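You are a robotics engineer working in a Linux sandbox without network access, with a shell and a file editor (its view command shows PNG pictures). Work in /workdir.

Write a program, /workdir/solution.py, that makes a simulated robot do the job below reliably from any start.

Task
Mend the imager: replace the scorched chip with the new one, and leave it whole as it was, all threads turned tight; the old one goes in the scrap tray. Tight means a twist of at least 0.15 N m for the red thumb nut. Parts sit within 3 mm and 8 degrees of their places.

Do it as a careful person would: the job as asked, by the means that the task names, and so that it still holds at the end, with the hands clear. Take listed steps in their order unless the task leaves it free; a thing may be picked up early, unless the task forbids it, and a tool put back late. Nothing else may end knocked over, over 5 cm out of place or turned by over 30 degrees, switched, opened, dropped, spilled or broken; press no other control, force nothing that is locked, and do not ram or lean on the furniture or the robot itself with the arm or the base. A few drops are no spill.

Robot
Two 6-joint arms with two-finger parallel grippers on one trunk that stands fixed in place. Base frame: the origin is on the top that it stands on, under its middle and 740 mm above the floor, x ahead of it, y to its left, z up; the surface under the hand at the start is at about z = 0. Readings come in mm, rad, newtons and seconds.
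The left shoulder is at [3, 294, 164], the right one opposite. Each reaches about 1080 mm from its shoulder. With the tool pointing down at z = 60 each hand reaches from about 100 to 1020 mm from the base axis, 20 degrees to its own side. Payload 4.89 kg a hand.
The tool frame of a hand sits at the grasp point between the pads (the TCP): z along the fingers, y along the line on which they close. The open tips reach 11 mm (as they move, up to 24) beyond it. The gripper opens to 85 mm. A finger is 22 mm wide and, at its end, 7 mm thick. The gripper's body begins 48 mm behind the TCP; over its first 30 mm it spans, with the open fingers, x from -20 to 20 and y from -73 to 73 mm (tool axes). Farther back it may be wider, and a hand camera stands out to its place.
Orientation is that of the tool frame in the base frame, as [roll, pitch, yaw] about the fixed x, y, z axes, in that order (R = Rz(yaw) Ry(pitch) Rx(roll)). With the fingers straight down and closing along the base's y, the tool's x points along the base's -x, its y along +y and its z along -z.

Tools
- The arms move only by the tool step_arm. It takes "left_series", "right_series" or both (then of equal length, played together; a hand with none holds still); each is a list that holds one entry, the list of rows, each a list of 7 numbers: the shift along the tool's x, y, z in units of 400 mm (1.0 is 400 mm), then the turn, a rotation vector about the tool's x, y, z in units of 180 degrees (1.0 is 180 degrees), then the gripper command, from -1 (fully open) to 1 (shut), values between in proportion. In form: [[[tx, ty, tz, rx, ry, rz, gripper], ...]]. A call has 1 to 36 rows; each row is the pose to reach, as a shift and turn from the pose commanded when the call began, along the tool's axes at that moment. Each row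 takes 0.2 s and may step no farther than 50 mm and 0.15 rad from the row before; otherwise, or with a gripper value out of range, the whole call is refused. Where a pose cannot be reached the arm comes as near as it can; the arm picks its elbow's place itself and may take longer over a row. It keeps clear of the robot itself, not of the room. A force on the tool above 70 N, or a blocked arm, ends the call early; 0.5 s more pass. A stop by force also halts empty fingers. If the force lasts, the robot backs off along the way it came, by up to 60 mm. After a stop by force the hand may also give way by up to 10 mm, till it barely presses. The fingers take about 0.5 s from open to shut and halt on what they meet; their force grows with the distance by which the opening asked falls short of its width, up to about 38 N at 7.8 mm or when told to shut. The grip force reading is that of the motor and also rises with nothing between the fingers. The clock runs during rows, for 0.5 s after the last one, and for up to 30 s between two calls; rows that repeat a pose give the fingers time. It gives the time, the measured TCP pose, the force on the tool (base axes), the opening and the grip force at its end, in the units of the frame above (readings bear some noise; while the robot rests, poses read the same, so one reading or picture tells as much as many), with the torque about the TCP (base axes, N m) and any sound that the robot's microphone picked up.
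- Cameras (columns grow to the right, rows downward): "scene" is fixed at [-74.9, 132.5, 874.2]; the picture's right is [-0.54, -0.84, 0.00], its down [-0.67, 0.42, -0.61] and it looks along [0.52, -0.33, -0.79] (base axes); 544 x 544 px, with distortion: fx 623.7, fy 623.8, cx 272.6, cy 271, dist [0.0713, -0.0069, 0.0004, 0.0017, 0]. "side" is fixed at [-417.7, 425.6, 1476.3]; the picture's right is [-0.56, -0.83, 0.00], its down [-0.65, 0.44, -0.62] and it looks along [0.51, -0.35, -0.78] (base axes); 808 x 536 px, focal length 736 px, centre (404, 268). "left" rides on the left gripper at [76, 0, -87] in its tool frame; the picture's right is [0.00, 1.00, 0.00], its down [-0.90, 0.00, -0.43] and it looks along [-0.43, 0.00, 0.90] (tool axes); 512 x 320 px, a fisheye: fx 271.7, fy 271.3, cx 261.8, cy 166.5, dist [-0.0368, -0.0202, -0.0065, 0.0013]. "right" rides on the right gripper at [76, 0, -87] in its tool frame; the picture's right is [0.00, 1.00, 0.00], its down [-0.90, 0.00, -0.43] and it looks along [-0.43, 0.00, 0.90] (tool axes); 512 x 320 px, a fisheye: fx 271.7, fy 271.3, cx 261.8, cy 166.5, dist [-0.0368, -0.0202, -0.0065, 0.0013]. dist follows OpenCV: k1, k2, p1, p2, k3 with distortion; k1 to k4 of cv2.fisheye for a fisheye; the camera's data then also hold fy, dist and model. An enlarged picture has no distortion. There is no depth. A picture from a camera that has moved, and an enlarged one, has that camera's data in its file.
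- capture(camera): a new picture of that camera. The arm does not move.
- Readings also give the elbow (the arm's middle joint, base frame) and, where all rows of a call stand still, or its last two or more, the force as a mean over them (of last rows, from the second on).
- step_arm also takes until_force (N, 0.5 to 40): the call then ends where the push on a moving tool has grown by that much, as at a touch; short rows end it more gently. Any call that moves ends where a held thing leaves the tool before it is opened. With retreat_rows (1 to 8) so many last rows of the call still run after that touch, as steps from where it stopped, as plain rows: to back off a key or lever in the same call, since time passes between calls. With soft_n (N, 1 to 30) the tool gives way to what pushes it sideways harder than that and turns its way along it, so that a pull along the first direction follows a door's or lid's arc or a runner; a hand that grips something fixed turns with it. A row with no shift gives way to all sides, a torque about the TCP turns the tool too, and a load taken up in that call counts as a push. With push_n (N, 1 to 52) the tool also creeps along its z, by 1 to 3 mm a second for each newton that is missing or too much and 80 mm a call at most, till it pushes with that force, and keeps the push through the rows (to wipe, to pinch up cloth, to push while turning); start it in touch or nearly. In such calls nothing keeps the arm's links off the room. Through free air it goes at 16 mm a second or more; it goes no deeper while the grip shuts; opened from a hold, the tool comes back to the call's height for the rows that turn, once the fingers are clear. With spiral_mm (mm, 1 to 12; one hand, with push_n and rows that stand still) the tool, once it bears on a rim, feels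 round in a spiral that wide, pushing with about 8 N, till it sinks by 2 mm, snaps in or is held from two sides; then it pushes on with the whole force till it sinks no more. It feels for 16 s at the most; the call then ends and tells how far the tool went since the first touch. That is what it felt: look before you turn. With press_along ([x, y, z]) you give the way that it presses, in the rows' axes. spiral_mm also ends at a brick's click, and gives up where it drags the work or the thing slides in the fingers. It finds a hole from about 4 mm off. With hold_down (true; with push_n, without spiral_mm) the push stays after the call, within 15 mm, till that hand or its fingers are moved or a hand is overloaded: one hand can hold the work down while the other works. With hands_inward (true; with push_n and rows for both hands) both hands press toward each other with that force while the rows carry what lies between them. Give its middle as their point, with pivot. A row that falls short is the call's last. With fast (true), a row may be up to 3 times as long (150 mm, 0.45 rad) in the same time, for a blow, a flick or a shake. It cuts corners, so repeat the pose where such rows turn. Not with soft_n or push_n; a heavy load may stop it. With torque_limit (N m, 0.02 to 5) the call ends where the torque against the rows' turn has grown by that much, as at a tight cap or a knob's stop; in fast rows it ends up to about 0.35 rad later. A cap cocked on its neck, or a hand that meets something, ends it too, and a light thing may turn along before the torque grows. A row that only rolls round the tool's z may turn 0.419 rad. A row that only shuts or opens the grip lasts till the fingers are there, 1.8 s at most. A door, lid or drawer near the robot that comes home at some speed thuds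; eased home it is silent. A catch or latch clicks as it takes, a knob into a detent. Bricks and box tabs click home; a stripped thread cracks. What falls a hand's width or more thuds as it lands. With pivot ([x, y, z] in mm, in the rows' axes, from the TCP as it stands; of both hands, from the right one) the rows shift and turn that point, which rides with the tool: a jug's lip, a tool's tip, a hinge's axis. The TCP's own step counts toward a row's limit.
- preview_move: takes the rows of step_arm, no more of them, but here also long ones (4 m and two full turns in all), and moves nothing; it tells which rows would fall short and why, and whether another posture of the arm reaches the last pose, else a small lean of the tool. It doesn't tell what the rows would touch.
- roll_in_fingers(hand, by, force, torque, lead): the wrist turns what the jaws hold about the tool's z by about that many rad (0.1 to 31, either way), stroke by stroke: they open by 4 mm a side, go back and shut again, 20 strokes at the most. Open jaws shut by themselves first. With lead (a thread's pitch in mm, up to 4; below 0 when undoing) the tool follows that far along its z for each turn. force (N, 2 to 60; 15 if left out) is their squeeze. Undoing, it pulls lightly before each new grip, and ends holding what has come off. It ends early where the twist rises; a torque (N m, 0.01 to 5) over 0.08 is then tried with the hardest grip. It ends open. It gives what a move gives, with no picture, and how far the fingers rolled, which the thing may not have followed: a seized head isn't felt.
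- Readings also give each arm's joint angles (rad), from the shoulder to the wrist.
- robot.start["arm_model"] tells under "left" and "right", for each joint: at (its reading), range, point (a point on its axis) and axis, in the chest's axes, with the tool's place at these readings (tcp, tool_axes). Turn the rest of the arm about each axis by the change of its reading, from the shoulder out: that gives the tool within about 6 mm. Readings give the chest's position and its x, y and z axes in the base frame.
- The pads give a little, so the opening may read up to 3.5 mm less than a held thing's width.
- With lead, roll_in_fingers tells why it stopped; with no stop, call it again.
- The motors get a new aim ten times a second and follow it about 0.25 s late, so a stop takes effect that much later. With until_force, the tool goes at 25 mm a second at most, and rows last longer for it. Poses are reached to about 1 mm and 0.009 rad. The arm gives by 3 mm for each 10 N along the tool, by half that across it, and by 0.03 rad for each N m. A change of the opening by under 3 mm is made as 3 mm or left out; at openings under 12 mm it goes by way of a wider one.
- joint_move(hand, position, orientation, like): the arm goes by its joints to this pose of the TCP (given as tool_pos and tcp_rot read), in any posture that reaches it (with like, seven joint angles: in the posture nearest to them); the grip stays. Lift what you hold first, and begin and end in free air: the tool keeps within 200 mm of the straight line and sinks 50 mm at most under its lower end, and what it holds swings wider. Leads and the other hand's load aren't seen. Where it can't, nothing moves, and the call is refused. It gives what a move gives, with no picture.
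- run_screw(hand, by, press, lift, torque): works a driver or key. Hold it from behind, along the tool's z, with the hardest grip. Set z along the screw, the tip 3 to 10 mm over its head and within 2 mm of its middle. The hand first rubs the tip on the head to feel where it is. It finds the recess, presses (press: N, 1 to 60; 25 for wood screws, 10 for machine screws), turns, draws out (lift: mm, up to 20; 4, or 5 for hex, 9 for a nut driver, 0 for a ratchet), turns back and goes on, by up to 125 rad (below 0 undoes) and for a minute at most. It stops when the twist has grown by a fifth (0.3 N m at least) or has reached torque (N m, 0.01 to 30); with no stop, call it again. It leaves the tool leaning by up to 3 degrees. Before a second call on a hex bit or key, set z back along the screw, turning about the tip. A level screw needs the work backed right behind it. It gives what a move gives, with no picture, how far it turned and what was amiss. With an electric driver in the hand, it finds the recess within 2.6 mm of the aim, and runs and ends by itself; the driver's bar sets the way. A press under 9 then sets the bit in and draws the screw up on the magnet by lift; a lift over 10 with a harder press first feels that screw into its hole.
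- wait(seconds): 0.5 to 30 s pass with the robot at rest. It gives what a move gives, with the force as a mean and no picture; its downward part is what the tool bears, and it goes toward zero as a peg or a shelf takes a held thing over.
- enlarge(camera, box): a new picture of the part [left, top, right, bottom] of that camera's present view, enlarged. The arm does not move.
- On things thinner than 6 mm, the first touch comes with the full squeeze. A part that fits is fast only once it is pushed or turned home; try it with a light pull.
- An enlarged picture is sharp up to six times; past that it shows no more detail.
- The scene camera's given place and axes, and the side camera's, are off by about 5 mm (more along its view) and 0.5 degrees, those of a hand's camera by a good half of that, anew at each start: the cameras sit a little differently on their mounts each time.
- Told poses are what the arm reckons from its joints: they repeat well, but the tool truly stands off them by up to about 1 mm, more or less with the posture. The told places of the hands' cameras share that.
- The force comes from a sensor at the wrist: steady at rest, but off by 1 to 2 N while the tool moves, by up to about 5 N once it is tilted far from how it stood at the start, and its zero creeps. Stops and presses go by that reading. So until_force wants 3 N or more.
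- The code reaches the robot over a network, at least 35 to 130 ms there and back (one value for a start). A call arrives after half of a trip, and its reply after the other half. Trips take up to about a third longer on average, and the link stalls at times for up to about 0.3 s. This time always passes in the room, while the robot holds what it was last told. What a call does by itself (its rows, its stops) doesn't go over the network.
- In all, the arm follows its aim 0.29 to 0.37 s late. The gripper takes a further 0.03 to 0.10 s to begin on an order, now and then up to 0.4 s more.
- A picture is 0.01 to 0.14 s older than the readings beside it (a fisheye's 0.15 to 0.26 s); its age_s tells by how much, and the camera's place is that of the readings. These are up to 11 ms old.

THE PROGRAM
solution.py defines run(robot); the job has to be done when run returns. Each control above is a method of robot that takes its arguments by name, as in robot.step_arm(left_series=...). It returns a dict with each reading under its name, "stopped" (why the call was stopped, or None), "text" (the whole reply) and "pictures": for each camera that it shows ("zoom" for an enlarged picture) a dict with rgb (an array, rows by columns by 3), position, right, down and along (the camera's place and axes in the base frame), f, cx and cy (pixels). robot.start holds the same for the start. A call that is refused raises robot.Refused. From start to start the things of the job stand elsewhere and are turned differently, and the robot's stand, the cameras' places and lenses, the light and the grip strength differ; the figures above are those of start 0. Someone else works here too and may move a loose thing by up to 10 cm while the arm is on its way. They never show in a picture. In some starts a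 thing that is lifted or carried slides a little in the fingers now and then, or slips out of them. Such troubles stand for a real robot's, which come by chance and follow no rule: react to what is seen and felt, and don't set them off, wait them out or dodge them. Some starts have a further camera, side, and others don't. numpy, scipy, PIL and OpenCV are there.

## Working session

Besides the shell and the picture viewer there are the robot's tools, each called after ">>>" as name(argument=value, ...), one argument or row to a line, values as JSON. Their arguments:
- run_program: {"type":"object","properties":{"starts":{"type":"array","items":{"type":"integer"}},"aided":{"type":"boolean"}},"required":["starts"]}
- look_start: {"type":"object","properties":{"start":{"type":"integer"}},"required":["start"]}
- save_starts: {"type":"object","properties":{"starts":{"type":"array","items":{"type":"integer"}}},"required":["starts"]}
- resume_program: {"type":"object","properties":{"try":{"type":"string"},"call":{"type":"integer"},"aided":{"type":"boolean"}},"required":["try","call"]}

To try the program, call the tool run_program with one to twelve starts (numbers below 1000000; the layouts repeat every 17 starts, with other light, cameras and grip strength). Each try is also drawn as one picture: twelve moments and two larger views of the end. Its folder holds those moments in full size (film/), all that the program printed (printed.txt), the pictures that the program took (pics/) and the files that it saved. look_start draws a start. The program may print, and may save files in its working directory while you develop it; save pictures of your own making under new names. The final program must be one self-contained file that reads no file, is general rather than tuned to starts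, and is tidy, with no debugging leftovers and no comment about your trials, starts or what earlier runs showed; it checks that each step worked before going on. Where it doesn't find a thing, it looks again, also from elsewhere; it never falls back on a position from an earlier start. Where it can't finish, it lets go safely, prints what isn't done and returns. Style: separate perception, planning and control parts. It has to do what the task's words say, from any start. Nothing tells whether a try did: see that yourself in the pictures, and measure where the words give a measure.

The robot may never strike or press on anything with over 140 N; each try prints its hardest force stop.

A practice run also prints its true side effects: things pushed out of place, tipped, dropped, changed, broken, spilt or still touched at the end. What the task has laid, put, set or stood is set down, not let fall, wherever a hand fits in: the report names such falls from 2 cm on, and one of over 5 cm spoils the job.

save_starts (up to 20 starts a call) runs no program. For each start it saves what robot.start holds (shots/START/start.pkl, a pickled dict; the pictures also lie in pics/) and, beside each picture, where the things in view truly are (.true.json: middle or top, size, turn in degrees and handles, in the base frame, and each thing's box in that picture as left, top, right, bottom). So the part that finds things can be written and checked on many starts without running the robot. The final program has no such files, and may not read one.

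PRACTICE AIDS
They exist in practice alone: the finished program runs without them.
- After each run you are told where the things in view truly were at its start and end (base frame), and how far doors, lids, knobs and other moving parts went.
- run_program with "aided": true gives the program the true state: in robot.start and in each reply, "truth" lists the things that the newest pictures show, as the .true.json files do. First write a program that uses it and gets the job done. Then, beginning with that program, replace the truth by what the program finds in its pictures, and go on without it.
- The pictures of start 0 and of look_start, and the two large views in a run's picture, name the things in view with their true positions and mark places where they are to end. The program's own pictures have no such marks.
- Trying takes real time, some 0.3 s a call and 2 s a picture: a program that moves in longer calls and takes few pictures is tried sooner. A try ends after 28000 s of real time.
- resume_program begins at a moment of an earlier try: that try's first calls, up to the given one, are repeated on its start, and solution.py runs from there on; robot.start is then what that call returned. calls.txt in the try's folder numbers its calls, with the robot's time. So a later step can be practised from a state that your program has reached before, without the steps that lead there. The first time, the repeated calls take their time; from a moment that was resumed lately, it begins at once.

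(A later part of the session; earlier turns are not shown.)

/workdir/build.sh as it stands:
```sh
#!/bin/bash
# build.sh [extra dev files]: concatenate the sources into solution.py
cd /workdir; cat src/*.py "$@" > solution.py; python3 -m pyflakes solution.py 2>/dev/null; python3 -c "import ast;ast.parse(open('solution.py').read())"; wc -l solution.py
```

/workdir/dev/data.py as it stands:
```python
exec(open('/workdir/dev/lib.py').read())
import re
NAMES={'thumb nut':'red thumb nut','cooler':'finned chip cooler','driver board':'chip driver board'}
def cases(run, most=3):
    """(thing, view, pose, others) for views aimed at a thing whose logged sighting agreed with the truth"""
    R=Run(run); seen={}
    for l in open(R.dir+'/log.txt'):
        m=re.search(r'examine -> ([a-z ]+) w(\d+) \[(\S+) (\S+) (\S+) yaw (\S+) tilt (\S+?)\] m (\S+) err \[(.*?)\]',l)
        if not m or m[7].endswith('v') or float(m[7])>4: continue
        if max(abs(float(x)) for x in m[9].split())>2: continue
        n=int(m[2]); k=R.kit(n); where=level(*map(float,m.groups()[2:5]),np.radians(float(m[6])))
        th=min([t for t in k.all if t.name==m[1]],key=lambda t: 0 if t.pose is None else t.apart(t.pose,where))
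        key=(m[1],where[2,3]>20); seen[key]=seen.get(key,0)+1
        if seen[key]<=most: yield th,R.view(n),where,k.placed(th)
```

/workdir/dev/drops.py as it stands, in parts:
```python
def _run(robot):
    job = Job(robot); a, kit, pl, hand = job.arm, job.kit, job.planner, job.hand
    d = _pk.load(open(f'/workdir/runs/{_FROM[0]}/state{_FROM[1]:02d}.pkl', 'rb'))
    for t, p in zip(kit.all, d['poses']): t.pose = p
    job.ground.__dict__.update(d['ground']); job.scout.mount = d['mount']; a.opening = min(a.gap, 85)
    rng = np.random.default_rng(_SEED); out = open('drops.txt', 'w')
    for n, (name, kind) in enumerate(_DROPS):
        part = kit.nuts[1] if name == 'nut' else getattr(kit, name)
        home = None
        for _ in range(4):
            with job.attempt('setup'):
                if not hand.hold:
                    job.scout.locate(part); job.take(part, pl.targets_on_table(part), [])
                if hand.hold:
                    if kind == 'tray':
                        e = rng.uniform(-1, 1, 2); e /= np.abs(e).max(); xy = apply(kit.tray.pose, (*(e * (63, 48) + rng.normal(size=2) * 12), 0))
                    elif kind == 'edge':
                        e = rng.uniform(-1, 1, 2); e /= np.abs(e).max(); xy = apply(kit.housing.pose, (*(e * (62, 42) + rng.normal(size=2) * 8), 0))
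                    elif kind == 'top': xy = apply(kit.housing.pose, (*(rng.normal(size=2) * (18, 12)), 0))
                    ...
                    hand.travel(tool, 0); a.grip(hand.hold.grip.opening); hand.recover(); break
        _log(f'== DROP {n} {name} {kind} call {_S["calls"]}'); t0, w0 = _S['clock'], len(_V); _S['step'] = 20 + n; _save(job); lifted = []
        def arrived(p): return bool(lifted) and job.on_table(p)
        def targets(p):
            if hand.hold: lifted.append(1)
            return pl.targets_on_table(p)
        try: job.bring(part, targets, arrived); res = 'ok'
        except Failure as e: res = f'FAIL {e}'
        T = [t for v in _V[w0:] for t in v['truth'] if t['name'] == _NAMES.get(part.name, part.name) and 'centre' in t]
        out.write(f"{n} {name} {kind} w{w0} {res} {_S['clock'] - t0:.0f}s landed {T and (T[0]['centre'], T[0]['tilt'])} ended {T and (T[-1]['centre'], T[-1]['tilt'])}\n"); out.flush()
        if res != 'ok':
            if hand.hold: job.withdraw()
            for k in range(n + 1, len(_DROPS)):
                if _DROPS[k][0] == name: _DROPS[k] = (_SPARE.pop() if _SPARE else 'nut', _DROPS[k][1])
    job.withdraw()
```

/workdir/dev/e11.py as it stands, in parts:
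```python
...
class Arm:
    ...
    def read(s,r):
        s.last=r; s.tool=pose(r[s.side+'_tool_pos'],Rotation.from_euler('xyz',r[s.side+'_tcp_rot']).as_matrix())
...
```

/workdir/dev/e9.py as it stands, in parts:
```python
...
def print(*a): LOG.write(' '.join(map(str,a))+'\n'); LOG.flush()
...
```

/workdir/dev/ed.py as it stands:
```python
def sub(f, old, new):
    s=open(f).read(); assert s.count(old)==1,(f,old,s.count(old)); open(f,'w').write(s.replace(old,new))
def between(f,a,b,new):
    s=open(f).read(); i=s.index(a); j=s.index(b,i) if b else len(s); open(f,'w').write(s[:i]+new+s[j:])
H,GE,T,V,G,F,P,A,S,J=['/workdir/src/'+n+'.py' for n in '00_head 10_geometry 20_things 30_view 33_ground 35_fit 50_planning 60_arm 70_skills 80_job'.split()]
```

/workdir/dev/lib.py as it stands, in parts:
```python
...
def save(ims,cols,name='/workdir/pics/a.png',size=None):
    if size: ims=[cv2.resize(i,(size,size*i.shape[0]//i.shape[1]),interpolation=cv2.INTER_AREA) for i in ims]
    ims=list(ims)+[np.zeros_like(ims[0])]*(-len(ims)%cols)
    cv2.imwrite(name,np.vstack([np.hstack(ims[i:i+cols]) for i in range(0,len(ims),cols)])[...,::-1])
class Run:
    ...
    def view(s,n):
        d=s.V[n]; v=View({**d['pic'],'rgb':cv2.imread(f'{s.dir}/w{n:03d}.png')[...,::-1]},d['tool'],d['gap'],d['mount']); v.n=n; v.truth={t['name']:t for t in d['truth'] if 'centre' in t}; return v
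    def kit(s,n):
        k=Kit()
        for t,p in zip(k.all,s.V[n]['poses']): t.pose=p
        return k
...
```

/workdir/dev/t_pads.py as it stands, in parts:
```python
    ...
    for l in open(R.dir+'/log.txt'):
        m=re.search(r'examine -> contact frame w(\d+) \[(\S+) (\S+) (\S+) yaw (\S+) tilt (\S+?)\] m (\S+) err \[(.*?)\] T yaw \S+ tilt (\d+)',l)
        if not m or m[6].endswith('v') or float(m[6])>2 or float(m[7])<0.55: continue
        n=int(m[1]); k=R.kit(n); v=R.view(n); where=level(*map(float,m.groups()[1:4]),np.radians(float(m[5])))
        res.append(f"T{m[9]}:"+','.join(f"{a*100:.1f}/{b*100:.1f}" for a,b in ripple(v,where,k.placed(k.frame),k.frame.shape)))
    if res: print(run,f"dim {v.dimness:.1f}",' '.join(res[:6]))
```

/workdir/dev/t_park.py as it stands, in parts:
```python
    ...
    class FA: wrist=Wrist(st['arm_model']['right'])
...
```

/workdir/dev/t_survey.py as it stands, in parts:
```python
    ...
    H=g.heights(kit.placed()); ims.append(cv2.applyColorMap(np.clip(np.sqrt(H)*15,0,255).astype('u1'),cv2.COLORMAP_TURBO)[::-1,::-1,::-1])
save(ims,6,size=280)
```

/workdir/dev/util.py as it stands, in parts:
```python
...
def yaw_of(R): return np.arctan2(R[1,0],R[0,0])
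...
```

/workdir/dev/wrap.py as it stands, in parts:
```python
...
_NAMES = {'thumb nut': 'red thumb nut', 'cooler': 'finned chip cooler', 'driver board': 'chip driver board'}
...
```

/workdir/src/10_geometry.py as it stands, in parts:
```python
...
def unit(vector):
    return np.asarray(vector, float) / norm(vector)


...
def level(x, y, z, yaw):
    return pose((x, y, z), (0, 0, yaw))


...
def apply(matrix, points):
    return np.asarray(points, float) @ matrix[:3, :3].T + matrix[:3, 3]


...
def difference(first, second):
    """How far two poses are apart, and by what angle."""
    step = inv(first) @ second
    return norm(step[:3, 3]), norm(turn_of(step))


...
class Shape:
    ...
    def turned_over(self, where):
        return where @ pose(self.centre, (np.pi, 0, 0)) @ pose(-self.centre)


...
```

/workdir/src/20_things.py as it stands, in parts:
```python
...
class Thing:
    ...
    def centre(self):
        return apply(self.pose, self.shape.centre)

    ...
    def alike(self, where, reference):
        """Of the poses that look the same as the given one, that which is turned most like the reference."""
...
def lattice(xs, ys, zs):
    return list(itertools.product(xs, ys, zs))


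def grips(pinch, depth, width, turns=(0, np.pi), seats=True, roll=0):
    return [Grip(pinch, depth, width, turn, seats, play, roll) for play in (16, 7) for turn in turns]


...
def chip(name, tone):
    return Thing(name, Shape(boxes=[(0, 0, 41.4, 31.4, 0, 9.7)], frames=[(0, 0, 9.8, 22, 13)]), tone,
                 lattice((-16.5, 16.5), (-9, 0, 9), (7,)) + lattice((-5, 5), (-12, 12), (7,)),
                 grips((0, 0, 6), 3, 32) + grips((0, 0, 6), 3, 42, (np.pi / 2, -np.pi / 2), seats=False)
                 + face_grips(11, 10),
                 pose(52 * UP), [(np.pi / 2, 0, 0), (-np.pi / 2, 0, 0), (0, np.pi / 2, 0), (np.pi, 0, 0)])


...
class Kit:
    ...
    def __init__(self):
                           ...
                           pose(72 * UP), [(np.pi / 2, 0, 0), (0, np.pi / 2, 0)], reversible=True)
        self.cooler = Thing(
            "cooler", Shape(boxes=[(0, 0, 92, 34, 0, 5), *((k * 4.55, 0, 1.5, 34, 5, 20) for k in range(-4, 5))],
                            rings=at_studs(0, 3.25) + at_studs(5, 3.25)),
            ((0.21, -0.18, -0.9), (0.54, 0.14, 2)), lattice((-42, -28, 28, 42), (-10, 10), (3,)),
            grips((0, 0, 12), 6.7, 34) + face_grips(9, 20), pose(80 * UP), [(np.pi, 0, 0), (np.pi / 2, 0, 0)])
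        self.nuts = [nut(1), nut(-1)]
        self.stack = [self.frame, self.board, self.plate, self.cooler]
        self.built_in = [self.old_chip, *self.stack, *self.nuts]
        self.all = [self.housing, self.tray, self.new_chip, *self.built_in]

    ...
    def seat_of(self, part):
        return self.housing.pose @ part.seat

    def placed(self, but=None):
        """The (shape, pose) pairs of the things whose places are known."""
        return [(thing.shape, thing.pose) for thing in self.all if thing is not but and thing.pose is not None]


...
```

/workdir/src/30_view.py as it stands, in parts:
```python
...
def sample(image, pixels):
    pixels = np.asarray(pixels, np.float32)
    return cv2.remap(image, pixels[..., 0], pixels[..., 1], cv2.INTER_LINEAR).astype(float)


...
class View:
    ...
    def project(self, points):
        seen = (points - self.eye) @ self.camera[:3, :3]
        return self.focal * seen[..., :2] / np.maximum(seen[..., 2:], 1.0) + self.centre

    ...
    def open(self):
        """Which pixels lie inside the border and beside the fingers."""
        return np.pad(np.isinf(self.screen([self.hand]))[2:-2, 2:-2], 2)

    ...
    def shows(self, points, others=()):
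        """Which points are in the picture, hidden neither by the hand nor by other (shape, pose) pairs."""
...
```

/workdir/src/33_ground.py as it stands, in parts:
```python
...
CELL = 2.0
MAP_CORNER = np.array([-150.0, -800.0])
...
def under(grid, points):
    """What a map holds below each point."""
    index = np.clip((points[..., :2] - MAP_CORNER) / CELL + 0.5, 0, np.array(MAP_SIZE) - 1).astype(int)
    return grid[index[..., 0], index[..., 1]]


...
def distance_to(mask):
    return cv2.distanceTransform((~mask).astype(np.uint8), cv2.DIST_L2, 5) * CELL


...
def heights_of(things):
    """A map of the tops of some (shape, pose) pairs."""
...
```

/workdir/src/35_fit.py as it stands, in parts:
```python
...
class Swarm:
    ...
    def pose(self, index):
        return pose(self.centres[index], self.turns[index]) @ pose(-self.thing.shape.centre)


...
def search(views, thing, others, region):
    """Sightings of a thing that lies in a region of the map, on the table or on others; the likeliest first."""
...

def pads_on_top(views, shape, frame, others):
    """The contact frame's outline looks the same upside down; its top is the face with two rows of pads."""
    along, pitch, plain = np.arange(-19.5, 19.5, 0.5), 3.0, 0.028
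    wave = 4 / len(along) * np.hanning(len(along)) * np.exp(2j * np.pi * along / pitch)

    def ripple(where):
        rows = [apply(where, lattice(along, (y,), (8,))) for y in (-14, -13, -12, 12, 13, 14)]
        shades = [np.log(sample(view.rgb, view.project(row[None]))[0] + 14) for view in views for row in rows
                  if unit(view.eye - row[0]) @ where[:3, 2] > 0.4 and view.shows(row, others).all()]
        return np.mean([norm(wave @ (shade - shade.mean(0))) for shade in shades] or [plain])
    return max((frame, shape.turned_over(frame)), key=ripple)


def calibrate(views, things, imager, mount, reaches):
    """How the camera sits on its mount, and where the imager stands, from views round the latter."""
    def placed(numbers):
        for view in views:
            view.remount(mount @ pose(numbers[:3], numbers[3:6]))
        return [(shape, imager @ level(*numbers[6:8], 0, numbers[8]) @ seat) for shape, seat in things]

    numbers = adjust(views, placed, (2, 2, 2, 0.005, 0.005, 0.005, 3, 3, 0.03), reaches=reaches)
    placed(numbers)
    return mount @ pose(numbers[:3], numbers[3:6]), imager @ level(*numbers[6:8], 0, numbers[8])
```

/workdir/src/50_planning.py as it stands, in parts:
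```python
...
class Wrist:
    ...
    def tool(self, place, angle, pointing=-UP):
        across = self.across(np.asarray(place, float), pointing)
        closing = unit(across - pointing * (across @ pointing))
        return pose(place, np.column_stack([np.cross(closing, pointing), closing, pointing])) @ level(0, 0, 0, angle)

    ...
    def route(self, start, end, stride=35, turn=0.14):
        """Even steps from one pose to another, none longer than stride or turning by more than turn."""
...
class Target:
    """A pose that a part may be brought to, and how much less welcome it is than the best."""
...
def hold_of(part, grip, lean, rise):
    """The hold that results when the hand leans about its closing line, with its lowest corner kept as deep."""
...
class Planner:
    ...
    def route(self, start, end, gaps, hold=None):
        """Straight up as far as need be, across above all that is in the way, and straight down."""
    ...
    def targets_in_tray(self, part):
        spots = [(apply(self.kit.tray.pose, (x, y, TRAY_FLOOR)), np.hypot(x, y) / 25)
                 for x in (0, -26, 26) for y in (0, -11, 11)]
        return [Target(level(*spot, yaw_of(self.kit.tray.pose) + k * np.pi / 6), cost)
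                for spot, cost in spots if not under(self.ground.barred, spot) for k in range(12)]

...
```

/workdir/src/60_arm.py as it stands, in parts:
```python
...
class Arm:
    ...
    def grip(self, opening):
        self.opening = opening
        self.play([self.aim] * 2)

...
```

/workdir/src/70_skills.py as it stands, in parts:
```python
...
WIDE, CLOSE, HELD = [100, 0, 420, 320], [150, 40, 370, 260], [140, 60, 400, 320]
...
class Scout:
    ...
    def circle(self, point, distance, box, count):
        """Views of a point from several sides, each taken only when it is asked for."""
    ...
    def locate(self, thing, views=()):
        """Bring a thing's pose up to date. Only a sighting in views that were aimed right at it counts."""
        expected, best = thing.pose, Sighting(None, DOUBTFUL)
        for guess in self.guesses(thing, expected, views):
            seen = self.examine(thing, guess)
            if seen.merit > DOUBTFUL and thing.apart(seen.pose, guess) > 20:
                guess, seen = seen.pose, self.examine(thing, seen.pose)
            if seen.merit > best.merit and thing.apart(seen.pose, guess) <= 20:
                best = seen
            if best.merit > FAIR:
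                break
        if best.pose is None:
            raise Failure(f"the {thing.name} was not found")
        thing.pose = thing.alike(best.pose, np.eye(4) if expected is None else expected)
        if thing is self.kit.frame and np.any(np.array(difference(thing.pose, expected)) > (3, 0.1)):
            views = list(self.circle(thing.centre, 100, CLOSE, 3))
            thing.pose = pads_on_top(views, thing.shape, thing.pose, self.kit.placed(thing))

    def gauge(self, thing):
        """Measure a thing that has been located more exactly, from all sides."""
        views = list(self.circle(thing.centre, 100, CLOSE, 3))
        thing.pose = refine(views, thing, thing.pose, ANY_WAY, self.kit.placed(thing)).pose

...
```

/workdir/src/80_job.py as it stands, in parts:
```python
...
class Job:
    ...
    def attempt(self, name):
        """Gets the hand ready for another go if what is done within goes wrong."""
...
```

View /workdir/pics/a.png

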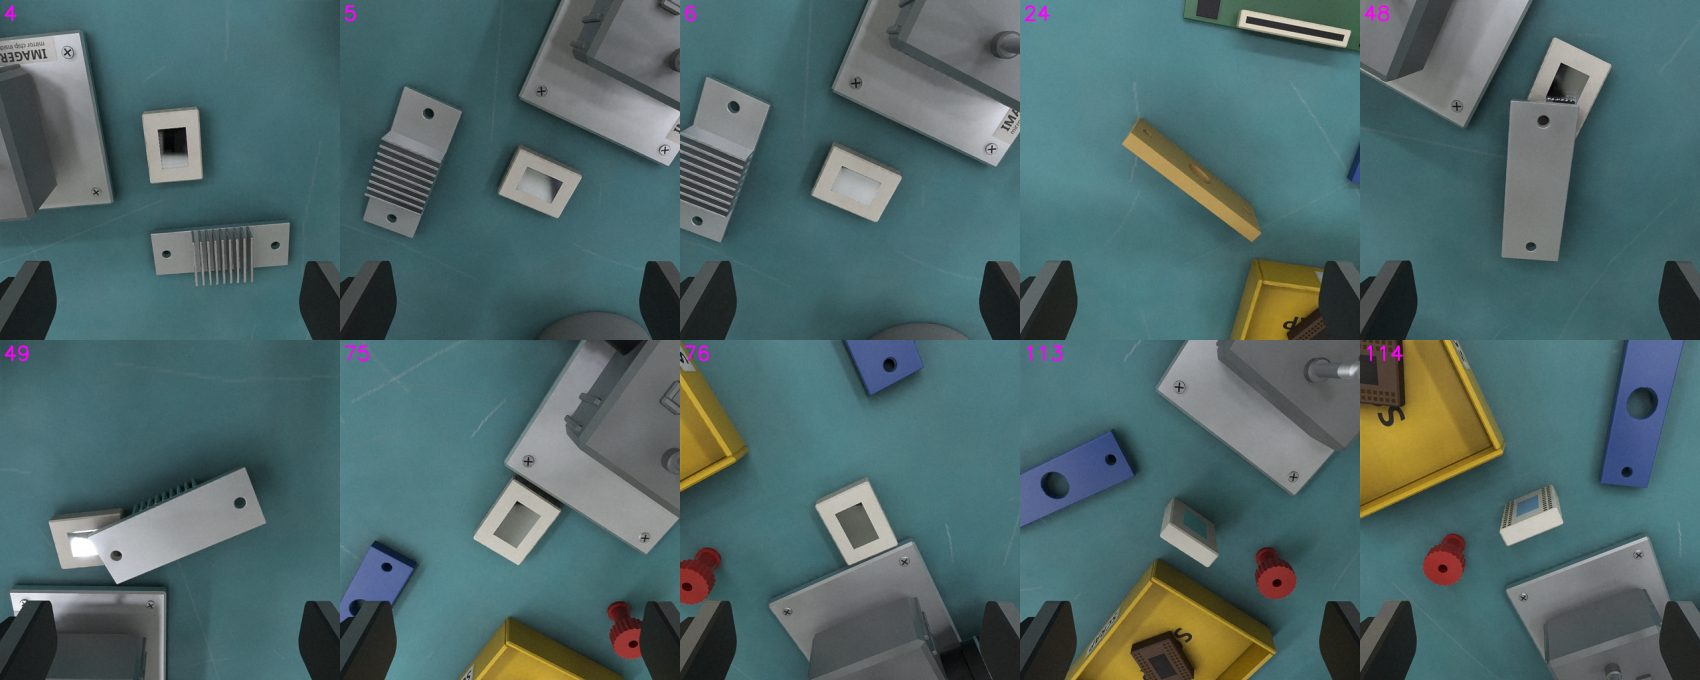

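```bash
cd /workdir; cat > /tmp/t.py <<'EOF'
exec(open('/workdir/dev/lib.py').read())
R=Run('041_start6'); ims=[]
for n,w in ((82,level(177.9,11.1,0,np.radians(43))),(80,level(178.1,11.2,0,np.radians(43))),(76,level(301,-207.3,0,np.radians(134)))):
    v=R.view(n); xs=np.arange(-24,24,0.1); ys=np.arange(-18,18,0.1)
    pts=apply(w,np.dstack([*np.meshgrid(xs,ys),np.full((len(ys),len(xs)),9.8)]))
    im=sample(v.rgb,v.project(pts)); g=np.log(im+14).mean(2)
    if n!=76:
        sel=np.abs(xs)<18
        A=np.array([[abs((np.hanning(sel.sum())*np.exp(2j*np.pi*xs[sel]/p))@(r[sel]-r[sel].mean())) for p in np.arange(2,4,0.02)] for r in g])
        print('pitch',2+0.02*A.sum(0).argmax(),'rows',[(round(y,1),int(a)) for y,a in zip(ys[::5],A[::5].max(1)) if a>6])
    im=im.astype('u1').copy()
    for k in range(-20,21,5): cv2.line(im,(240+10*k,0),(240+10*k,8),(255,0,255)); cv2.line(im,(0,180+10*k),(8,180+10*k),(255,0,255))
    ims.append(im)
save(ims,3)
EOF
python3 /tmp/t.py | sed 's/np.float64//g'
```

```text
pitch 3.0 rows [((-13.5), 46), ((-13.0), 47), ((-12.5), 50), ((-12.0), 18), ((-10.5), 45), ((-10.0), 47), ((-9.5), 50), ((-9.0), 19), ((9.5), 45), ((10.0), 48), ((10.5), 51), ((11.0), 19), ((12.5), 46), ((13.0), 49), ((13.5), 54), ((14.0), 23)]
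pitch 3.0 rows [((-14.0), 7), ((-13.5), 31), ((-13.0), 32), ((-12.5), 34), ((-12.0), 9), ((-11.0), 7), ((-10.5), 34), ((-10.0), 35), ((-9.5), 35), ((-9.0), 8), ((9.0), 7), ((9.5), 36), ((10.0), 37), ((10.5), 38), ((11.0), 10), ((12.0), 7), ((12.5), 36), ((13.0), 38), ((13.5), 38), ((14.0), 11)]
```

View /workdir/pics/a.png

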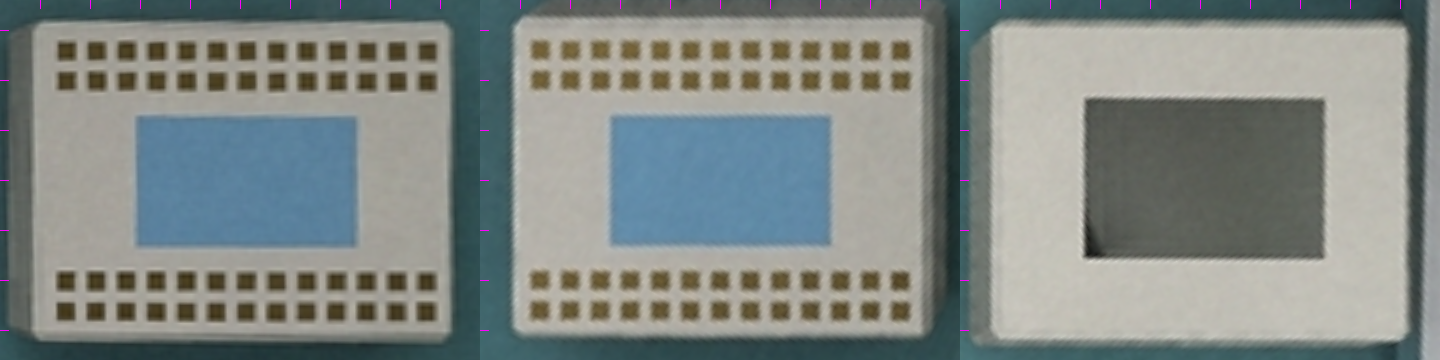

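```bash
cd /workdir; cat > /tmp/e.py <<'EOF'
exec(open('/workdir/dev/ed.py').read())
between(F,'def pads_on_top','def calibrate','''def pads_on_top(views, shape, seen, others):
    """The outline of a chip or of the frame is the same upside down; its top is the face with the rows of pads."""
    along, pitch, plain = np.arange(-19.5, 19.5, 0.5), 3.0, 0.028
    wave = 4 / len(along) * np.hanning(len(along)) * np.exp(2j * np.pi * along / pitch)

    def ripple(where):
        rows = [apply(where, lattice(along, (y,), (2 * shape.centre[2],))) for y in (-14, -13, -12, 12, 13, 14)]
        shades = [np.log(sample(view.rgb, view.project(row[None]))[0] + 14) for view in views for row in rows
                  if unit(view.eye - row[0]) @ where[:3, 2] > 0.3 and view.shows(row, others).all()]
        return np.mean([norm(wave @ (shade - shade.mean(0))) for shade in shades] or [plain])
    return max((seen, shape.turned_over(seen)), key=ripple)


''')
sub(T,'frames=[(0, 0, 9.8, 22, 13)]), tone,\n                 lattice','frames=[(0, 0, 9.8, 22, 13), (0, 0, 0, 24, 16)]),\n                 tone, lattice')
between(S,'''        thing.pose = thing.alike(best.pose, np.eye(4)''','''    def gauge''','''        reference = np.eye(4) if expected is None else expected
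        thing.pose = thing.alike(best.pose, reference)
        if thing in self.kit.padded and np.any(np.array(difference(thing.pose, reference)) > (3, 0.1)):
            close = list(self.circle(thing.centre, 100, CLOSE, 3))
            thing.pose = pads_on_top(close, thing.shape, thing.pose, self.kit.placed(thing))

''')
sub(T,'''        self.built_in = [''','''        self.padded = [self.new_chip, self.frame]
        self.built_in = [''')
sub(P,'''        return [Target(level(*spot, yaw_of(self.kit.tray.pose) + k * np.pi / 6), cost)
''','''        rest = part.rests[0] if part.pose[2, 2] > -0.5 else part.shape.turned_over(part.rests[0])
        return [Target(level(*spot, yaw_of(self.kit.tray.pose) + k * np.pi / 6) @ rest, cost)
''')
EOF
python3 /tmp/e.py; sed -e 's/contact frame w/new chip w/; s/k.placed(k.frame),k.frame.shape)/k.placed(k.new_chip),k.new_chip.shape,9.7)/; s/float(m\[6\])>2/float(m[6])>4/' dev/t_pads.py > /tmp/t.py; python3 /tmp/t.py $(ls runs | grep -E '^(021|025|034|041)') | cut -c1-150
```

```text
021_start11 dim 0.0 T0:43.9/0.9,34.8/0.7 T0:27.0/0.3,13.6/0.3 T0:46.9/0.2,44.7/0.6
021_start13 dim 0.0 T0:58.9/1.3,51.2/0.8 T0:15.5/0.6,13.1/0.4 T0:10.1/0.4,10.9/0.5 T0:47.3/0.6,45.4/0.5
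021_start16 dim 0.0 T0:42.4/1.3,46.1/1.3 T0:32.6/0.8,20.4/0.4 T0:50.7/0.7,48.8/0.7
021_start17 dim 0.0 T0:35.0/0.6,37.3/0.5
021_start3 dim 0.0 T0:26.3/0.3 T0:40.1/0.8,40.8/0.6 T0:40.3/0.4,40.7/0.4
021_start8 dim 0.0 T0:7.3/0.1,8.6/0.2 T0:9.5/0.3,8.8/0.3 T0:6.9/0.2,5.4/0.2 T0:43.2/0.3,43.8/0.3
021_start9 dim 0.0 T0:33.7/0.6,21.7/0.5 T0:40.5/0.6,38.0/1.2 T0:11.1/0.4,9.8/0.3 T0:53.9/1.0,53.4/0.8
025_start11 dim 0.0 T0:3.6/0.3,13.1/0.2 T0:24.9/0.4,13.0/0.6 T0:45.9/0.5,43.1/0.4
025_start16 dim 0.0 T0:19.7/0.4,12.2/0.3 T0:32.6/0.6,20.4/0.7 T0:51.4/0.5,47.1/0.7
025_start18 dim 0.0 T0:42.6/0.2,38.3/0.4 T0:40.3/0.3,39.4/0.5 T0:36.8/0.5,38.0/0.8
025_start4 dim 0.0 T0:42.5/0.4,39.0/0.5 T0:37.4/0.9,39.9/0.6 T0:35.2/0.3,38.0/0.3
025_start6 dim 0.0 T0:47.0/0.6,44.8/0.6 T0:48.6/0.7,46.8/0.3
025_start7 dim 0.0 T0:18.0/0.4,33.3/0.5 T0:48.1/0.9,38.3/0.6 T0:42.4/0.7,32.9/0.7 T0:23.5/1.0,19.9/0.3 T0:47.5/0.7,38.5/0.7 T0:48.4/0.7,46.1/0.6
034_start12 dim 1.1 T0:14.8/2.0,14.7/1.3 T0:18.9/1.8,9.9/1.6 T0:15.8/1.7,12.8/1.7 T0:16.9/1.8,15.8/1.7
034_start221 dim 0.4 T0:48.2/1.8,52.1/1.9
034_start303 dim 0.2 T0:43.4/0.8,41.6/0.8
034_start313 dim 0.3 T0:49.6/1.1,50.0/0.8 T0:47.8/0.8,42.9/0.4 T0:46.8/1.2,46.4/1.6 T0:46.1/0.6,49.0/1.0
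034_start337 dim 0.3 T0:38.5/0.4,38.5/0.8
034_start6 dim 0.0 T0:50.4/0.6,44.6/0.5 T0:47.4/0.6,44.8/0.5
041_start6 dim 0.0 T180:0.3/0.3,0.1/0.2 T180:0.1/0.2,0.2/0.3 T180:0.3/0.2,0.4/0.3 T0:37.9/0.5,33.0/0.5 T0:50.5/1.3,45.3/1.2 T0:54.0/0.7,51.5/0.9
```

```bash
cd /workdir; cat > /tmp/e.py <<'EOF'
exec(open('/workdir/dev/ed.py').read())
between(F,'def pads_on_top','def calibrate','''def pad_ripple(views, shape, where, others):
    """How far the ripple of a row of 13 pads stands out of the grain on the top face; middling if that is hidden."""
    ripples = []
    for view, side in itertools.product(views, (1, -1)):
        row = apply(where, lattice(np.arange(-19.5, 19.5, 0.5), side * np.arange(12, 15), (2 * shape.centre[2],)))
        if unit(view.eye - row[0]) @ where[:3, 2] > 0.3 and view.shows(row, others).all():
            shades = sample(view.rgb, view.project(row.reshape(-1, 3, 3))).mean(1)
            waves = norm(np.fft.rfft((shades - shades.mean(0)).T * np.hanning(len(shades))), axis=0)
            ripples.append(waves[13] / (np.median(waves[7:23]) + 5))
    return np.mean(ripples or [2.3])


def pads_on_top(views, shape, where, others):
    """The outline of a chip or of the frame is the same upside down; its top is the face with the pads."""
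    return max((where, shape.turned_over(where)), key=lambda side: pad_ripple(views, shape, side, others))


''')
EOF
python3 /tmp/e.py; cat > dev/t_pads.py <<'EOF'
exec(open('/workdir/dev/data.py').read())
for run in sys.argv[1:]:
    R=Run(run); res={}
    for l in open(R.dir+'/log.txt'):
        m=re.search(r'examine -> (contact frame|new chip) w(\d+) \[(\S+) (\S+) (\S+) yaw (\S+) tilt (\S+?)\] m (\S+) err \[(.*?)\] T yaw \S+ tilt (\d+)',l)
        if not m or m[7].endswith('v') or float(m[7])>3 or float(m[8])<0.55: continue
        n=int(m[2]); k=R.kit(n); v=R.view(n); where=level(*map(float,m.groups()[2:5]),np.radians(float(m[6]))); th=k.frame if m[1][0]=='c' else k.new_chip
        res.setdefault((m[1][0],int(m[10])>90),[]).append(round(float(pad_ripple([v],th.shape,where,k.placed(th))),1))
    # a plain face for comparison: the plate, widened
    pl=[round(float(pad_ripple([v],th.shape,w@np.diag([1,.8,1,1]),[])),1) for th,v,w,o in cases(run,3) if th.name=='backing plate']
    if res: print(run,{f"{a}{'v' if b else '^'}":(max if b else min)(x) for (a,b),x in res.items()},'plain',pl and max(pl))
EOF
python3 dev/t_pads.py $(ls runs | grep -E '^(021_start(8|11)|025|034|041)')
```

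```text
021_start11 {'n^': 43.9, 'c^': 20.2} plain 0.9
021_start8 {'n^': 15.6, 'c^': 15.9} plain 0.9
025_start11 {'n^': 17.7, 'c^': 12.1} plain 0.8
025_start16 {'n^': 25.5, 'c^': 43.5} plain 0.8
025_start18 {'n^': 40.7, 'c^': 20.7} plain 0.7
025_start4 {'n^': 42.6, 'c^': 17.6} plain 0.9
025_start6 {'c^': 20.7, 'cv': 1.0, 'n^': 39.1} plain 0.9
025_start7 {'n^': 28.5, 'c^': 34.4} plain 1.0
034_start12 {'n^': 5.2, 'c^': 16.2} plain 1.2
034_start221 {'c^': 3.2, 'n^': 19.3} plain 1.0
034_start303 {'c^': 2.1, 'n^': 33.3} plain 0.8
034_start313 {'n^': 27.7, 'c^': 4.8} plain 0.7
034_start337 {'c^': 4.9, 'n^': 38.0} plain 0.7
034_start6 {'c^': 23.8, 'n^': 47.6} plain 0.7
041_start6 {'nv': 0.9, 'c^': 44.7, 'n^': 31.2} plain 0.7
```

```bash
cd /workdir; sed -i 's/ripples or \[2.3\]/ripples or [1.9]/' src/35_fit.py; cat dev/t_park.py; ls -d runs/*/state01.pkl | cut -d/ -f2 | tr '\n' ' '
```

```text
exec(open('/workdir/dev/lib.py').read())
ims=[]
for run in sys.argv[1:]:
    st=pickle.load(open(f"/workdir/shots/{int(run.split('start')[1])%17}/start.pkl",'rb'))
    class FA: wrist=Wrist(st['arm_model']['right'])
    d=pickle.load(open(f'/workdir/runs/{run}/state01.pkl','rb')); kit=Kit(); g=Ground(FA.wrist.base); g.__dict__.update(d['ground'])
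    for t,p in zip(kit.all,d['poses']): t.pose=p
    pl=Planner(FA,kit,g); t0=time.time()
    for part in [*kit.nuts,*kit.stack[::-1]]: part.pose=min(pl.targets_on_table(part),key=lambda t:t.cost).pose
    H=pl.heights(); im=np.dstack([np.clip(g.strange*.9,0,255),g.barred*60,(g.strange>5)*120]).astype('u1'); im[heights_of(kit.placed())>0]=(255,255,0)
    for i,part in enumerate([*kit.nuts,*kit.stack[::-1]]):
        a,b=[tuple(((p[1::-1]-MAP_CORNER[::-1])/CELL).astype(int).tolist()) for p in (kit.housing.centre,part.centre)]; cv2.line(im,a,b,(0,255,255))
    ims.append(im[::-1,::-1].copy()); print(run,f'{(time.time()-t0)/6:.2f}s',[p.centre[:2].round().tolist() for p in [*kit.nuts,*kit.stack[::-1]]])
save(ims,3,size=440)
017_start10 017_start14 017_start15 017_start2 017_start5 021_start11 021_start13 021_start16 021_start17 021_start3 021_start6 021_start8 021_start9 025_start11 025_start12 025_start16 025_start18 025_start4 025_start6 025_start7 034_start12 034_start221 034_start303 034_start313 034_start337 034_start6 
```

```bash
cd /workdir; python3 - <<'EOF'
s=open('dev/t_park.py').read()
s=s.replace("""    for i,part in enumerate([*kit.nuts,*kit.stack[::-1]]):
        a,b=[tuple(((p[1::-1]-MAP_CORNER[::-1])/CELL).astype(int).tolist()) for p in (kit.housing.centre,part.centre)]; cv2.line(im,a,b,(0,255,255))
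""","""    im[heights_of([(kit.tray.shape,kit.tray.pose)])>0]=(255,120,0); near=distance_to(heights_of([(kit.tray.shape,kit.tray.pose)])>0); over=tot=0
    for i,part in enumerate([*kit.nuts,*kit.stack[::-1],kit.new_chip]):
        h=hold_of(part,part.grips[0],0,0); a=FA.wrist.tool((*kit.seat_of(part)[:2,3],140),0); b=FA.wrist.tool((*part.centre[:2],75),0)
        path=np.array([t[:3,3] for t in [a]+pl.route(a,b,[h.grip.width],h)]); L=norm(np.diff(path,axis=0)[:,:2],axis=1); tot+=L.sum(); over+=L[under(near,path[1:])<25].sum()
        cv2.polylines(im,[((path[:,1::-1]-MAP_CORNER[::-1])/CELL).astype('i4')],False,(0,255,255))
""").replace("print(run,f'{(time.time()-t0)/6:.2f}s',[p.centre[:2].round().tolist() for p in [*kit.nuts,*kit.stack[::-1]]])","print(run[9:],f'{over:.0f}/{tot:.0f}',end='; ')").replace("save(ims,3,size=440)","save(ims,6,size=280)")
open('dev/t_park.py','w').write(s)
EOF
echo "021_start17 025_start18 017_start2 021_start3 025_start4 017_start5 034_start6 025_start7 021_start8 021_start9 017_start10 025_start11 034_start12 021_start13 034_start303 017_start15 025_start16" > dev/layouts.txt; python3 dev/t_park.py $(cat dev/layouts.txt)
```

```text
17 0/1313; 18 744/2641; 2 272/1941; 3 89/1595; 4 392/1645; 5 339/1927; 6 163/1760; 7 641/2021; 8 509/2232; 9 255/1725; 10 627/2087; 11 389/2078; 12 111/1578; 13 256/1902; 303 0/1924; 15 194/1599; 16 443/2192; 
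```

View /workdir/pics/a.png

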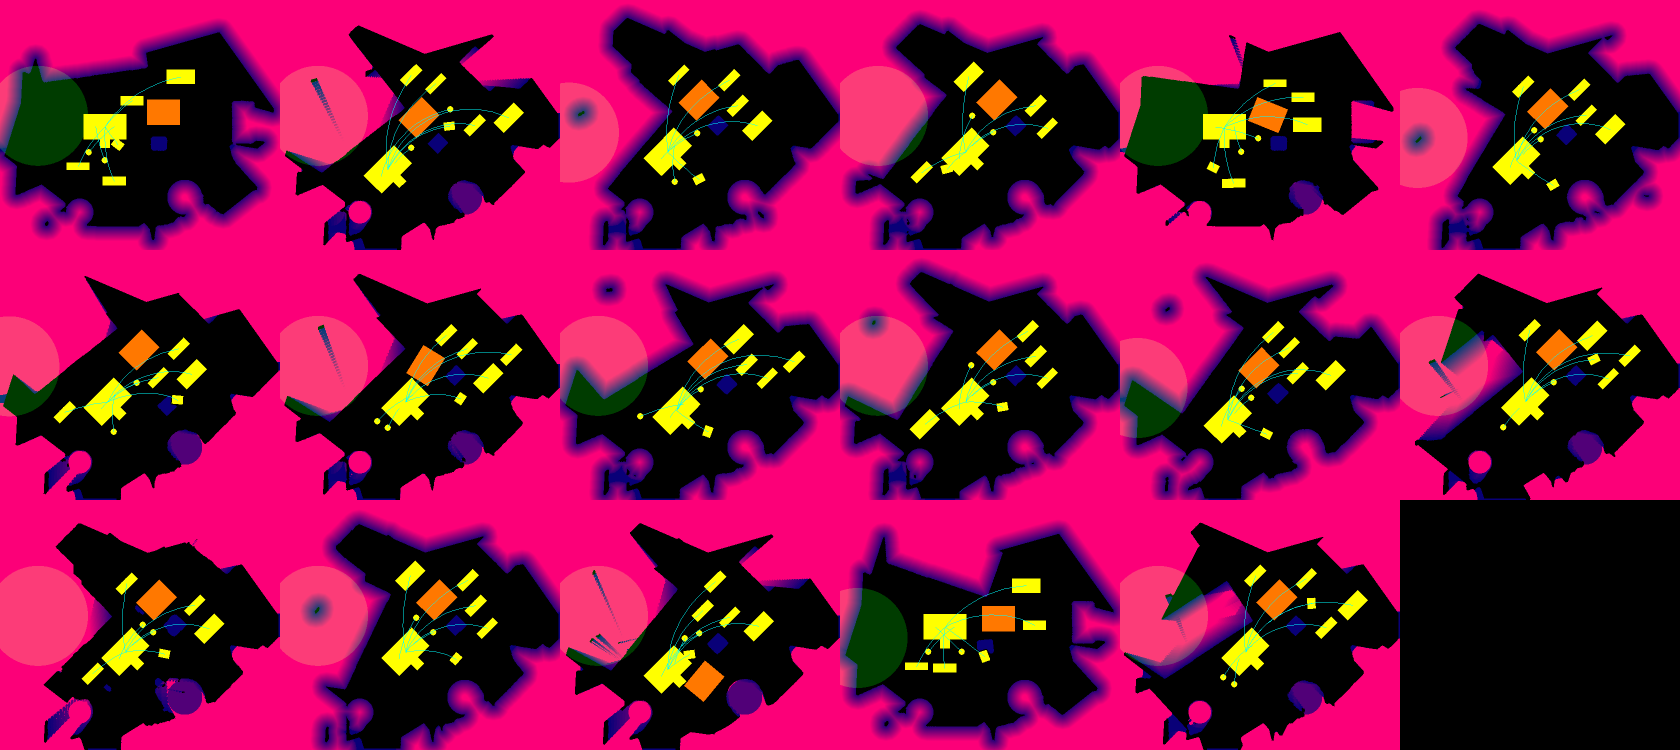

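```bash
cd /workdir; python3 - <<'EOF'
s=open('dev/drops.py').read()
s=s.replace("""        home = None
        for _ in range(4):
            with job.attempt('setup'):""","""        for _ in range(4):
            with suppress(Failure), job.attempt('setup'):""")
s=s.replace("""T = [t for v in _V[w0:] for t in v['truth'] if t['name'] == _NAMES.get(part.name, part.name) and 'centre' in t]""","""T = [min(c, key=lambda t: norm(t['centre'] - v['tool'][:3, 3])) for v in _V[w0:] if (c := [t for t in v['truth'] if t['name'] == _NAMES.get(part.name, part.name) and 'centre' in t])]""")
open('dev/drops.py','w').write(s)
EOF
cat > /tmp/extra.py <<'EOF'
_FROM=('034_start6',8); _SEED=2; _SPARE=[]
_DROPS=[('frame','tray'),('nut','edge'),('new_chip','tray'),('plate','edge'),('cooler','tray'),('nut','tray'),('new_chip','edge'),('frame','top'),('board','tray'),('plate','tray'),('cooler','edge'),('nut','top'),('board','edge'),('new_chip','top')]
EOF
./build.sh dev/wrap.py dev/drops.py /tmp/extra.py
```

```text
1978 solution.py
```

>>> resume_program(
  try="034_start6",
  call=283,
  aided=true,
)

```text
start 6: the program ran to its end; ended at 3414 s after 1719 calls; force stops 1, the hardest at 70 N; side effects: none; picture: runs/042_start6/film.png
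truly, at the start (base frame, mm): new chip middle [250.0, -391.0, 11.0], turned 85.0 degrees; chip driver board middle [242.0, -112.0, 76.0], turned -45.0 degrees; backing plate middle [242.0, -112.0, 76.0], turned -45.0 degrees; finned chip cooler middle [242.0, -112.0, 90.0], turned -45.0 degrees; red thumb nut middle [216.0, -86.0, 101.0], turned -45.0 degrees; red thumb nut middle [268.0, -138.0, 101.0], turned -45.0 degrees; scorched chip middle [242.0, -112.0, 57.0], turned -45.0 degrees; scrap tray top [449.0, -237.0, 4.0], turned -45.0 degrees; imager leaflet middle [478.0, 73.0, 133.0], turned -52.0 degrees; scrap tray middle [449.0, -237.0, 13.0], turned -45.0 degrees
truly, at the end (base frame, mm): new chip middle [313.0, -234.0, 5.0], turned 135.0 degrees; contact frame middle [456.0, -395.0, 4.0], turned -45.0 degrees; chip driver board middle [387.0, -111.0, 7.0], turned 121.0 degrees; backing plate middle [358.0, -322.0, 4.0], turned -45.0 degrees; finned chip cooler middle [170.0, 48.0, 10.0], turned 135.0 degrees; red thumb nut middle [50.0, -24.0, 10.0], turned -39.0 degrees; red thumb nut middle [350.0, -183.0, 16.0], turned 19.0 degrees; scorched chip middle [450.0, -237.0, 9.0], turned 15.0 degrees; scrap tray top [450.0, -237.0, 4.0], turned -45.0 degrees; scrap tray middle [450.0, -237.0, 13.0], turned -45.0 degrees; chip carrier middle [227.0, -350.0, 6.0], turned -47.0 degrees; imager leaflet middle [479.0, 73.0, 133.0], turned -51.0 degrees
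backing plate: the fingers met something on their way down; trying again
backing plate: the part slipped out of the fingers; trying again
backing plate: the fingers did not close on the part; trying again
driver board: the arm could not reach a pose; trying again
driver board: the part slipped out of the fingers; trying again
setup: the part slipped out of the fingers; trying again
```

```bash
cd /workdir; cat runs/042_start6/drops.txt
```

```text
0 frame tray w2 ok 63s landed ([341.0, -230.0, 5.0], 4) ended ([453.0, -395.0, 4.0], 0)
1 nut edge w21 FAIL the thumb nut was not found 152s landed ([122.0, -135.0, 16.0], 0) ended ([50.0, -24.0, 10.0], 80)
2 new_chip tray w56 ok 69s landed ([454.0, -235.0, 19.0], 0) ended ([321.0, -223.0, 5.0], 0)
3 plate edge w72 ok 687s landed ([69.0, -23.0, 12.0], 141) ended ([355.0, -321.0, 4.0], 180)
4 cooler tray w204 ok 110s landed ([389.0, -84.0, 10.0], 180) ended ([167.0, 53.0, 10.0], 0)
5 nut tray w346 FAIL the thumb nut was not found 157s landed ([122.0, -135.0, 16.0], 0) ended ([50.0, -24.0, 10.0], 80)
6 new_chip edge w380 ok 75s landed ([169.0, -209.0, 5.0], 0) ended ([315.0, -232.0, 5.0], 0)
7 frame top w398 ok 52s landed ([231.0, -114.0, 59.0], 6) ended ([456.0, -395.0, 4.0], 0)
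8 board tray w409 ok 38s landed ([503.0, -260.0, 32.0], 0) ended ([350.0, -450.0, 7.0], 0)
9 plate tray w419 ok 44s landed ([358.0, -150.0, 4.0], 0) ended ([358.0, -322.0, 4.0], 0)
10 cooler edge w430 ok 85s landed ([33.0, -112.0, 10.0], 0) ended ([170.0, 48.0, 10.0], 0)
11 nut top w452 ok 87s landed ([321.0, -359.0, 10.0], 80) ended ([350.0, -183.0, 16.0], 0)
12 board edge w468 ok 98s landed ([312.0, -6.0, 7.0], 180) ended ([387.0, -111.0, 7.0], 0)
13 new_chip top w494 ok 86s landed ([104.0, -61.0, 5.0], 0) ended ([313.0, -234.0, 5.0], 0)
```

```bash
cd /workdir && ls && wc -l src/* && cat build.sh && grep -n "passed its limit" runs/042_start6/log.txt | head; cat runs/042_start6/drops.txt
```

```text
build.sh
dev
mont.py
pics
runs
shots
solution.py
src
start0
tab.py
   30 src/00_head.py
  167 src/10_geometry.py
  219 src/20_things.py
  124 src/30_view.py
   91 src/33_ground.py
  277 src/35_fit.py
  311 src/50_planning.py
  114 src/60_arm.py
  341 src/70_skills.py
  178 src/80_job.py
 1852 total
#!/bin/bash
# build.sh [extra dev files]: concatenate the sources into solution.py
cd /workdir; cat src/*.py "$@" > solution.py; python3 -m pyflakes solution.py 2>/dev/null; python3 -c "import ast;ast.parse(open('solution.py').read())"; wc -l solution.py
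124:1215.7   # 422 STOP stopped in row 10 (right hand): the force on the tool passed its limit [85.2, -72.5, 37.2] gap 35.6 F [-0.5, 0.0, -1.8] 
0 frame tray w2 ok 63s landed ([341.0, -230.0, 5.0], 4) ended ([453.0, -395.0, 4.0], 0)
1 nut edge w21 FAIL the thumb nut was not found 152s landed ([122.0, -135.0, 16.0], 0) ended ([50.0, -24.0, 10.0], 80)
2 new_chip tray w56 ok 69s landed ([454.0, -235.0, 19.0], 0) ended ([321.0, -223.0, 5.0], 0)
3 plate edge w72 ok 687s landed ([69.0, -23.0, 12.0], 141) ended ([355.0, -321.0, 4.0], 180)
4 cooler tray w204 ok 110s landed ([389.0, -84.0, 10.0], 180) ended ([167.0, 53.0, 10.0], 0)
5 nut tray w346 FAIL the thumb nut was not found 157s landed ([122.0, -135.0, 16.0], 0) ended ([50.0, -24.0, 10.0], 80)
6 new_chip edge w380 ok 75s landed ([169.0, -209.0, 5.0], 0) ended ([315.0, -232.0, 5.0], 0)
7 frame top w398 ok 52s landed ([231.0, -114.0, 59.0], 6) ended ([456.0, -395.0, 4.0], 0)
8 board tray w409 ok 38s landed ([503.0, -260.0, 32.0], 0) ended ([350.0, -450.0, 7.0], 0)
9 plate tray w419 ok 44s landed ([358.0, -150.0, 4.0], 0) ended ([358.0, -322.0, 4.0], 0)
10 cooler edge w430 ok 85s landed ([33.0, -112.0, 10.0], 0) ended ([170.0, 48.0, 10.0], 0)
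11 nut top w452 ok 87s landed ([321.0, -359.0, 10.0], 80) ended ([350.0, -183.0, 16.0], 0)
12 board edge w468 ok 98s landed ([312.0, -6.0, 7.0], 180) ended ([387.0, -111.0, 7.0], 0)
13 new_chip top w494 ok 86s landed ([104.0, -61.0, 5.0], 0) ended ([313.0, -234.0, 5.0], 0)
```

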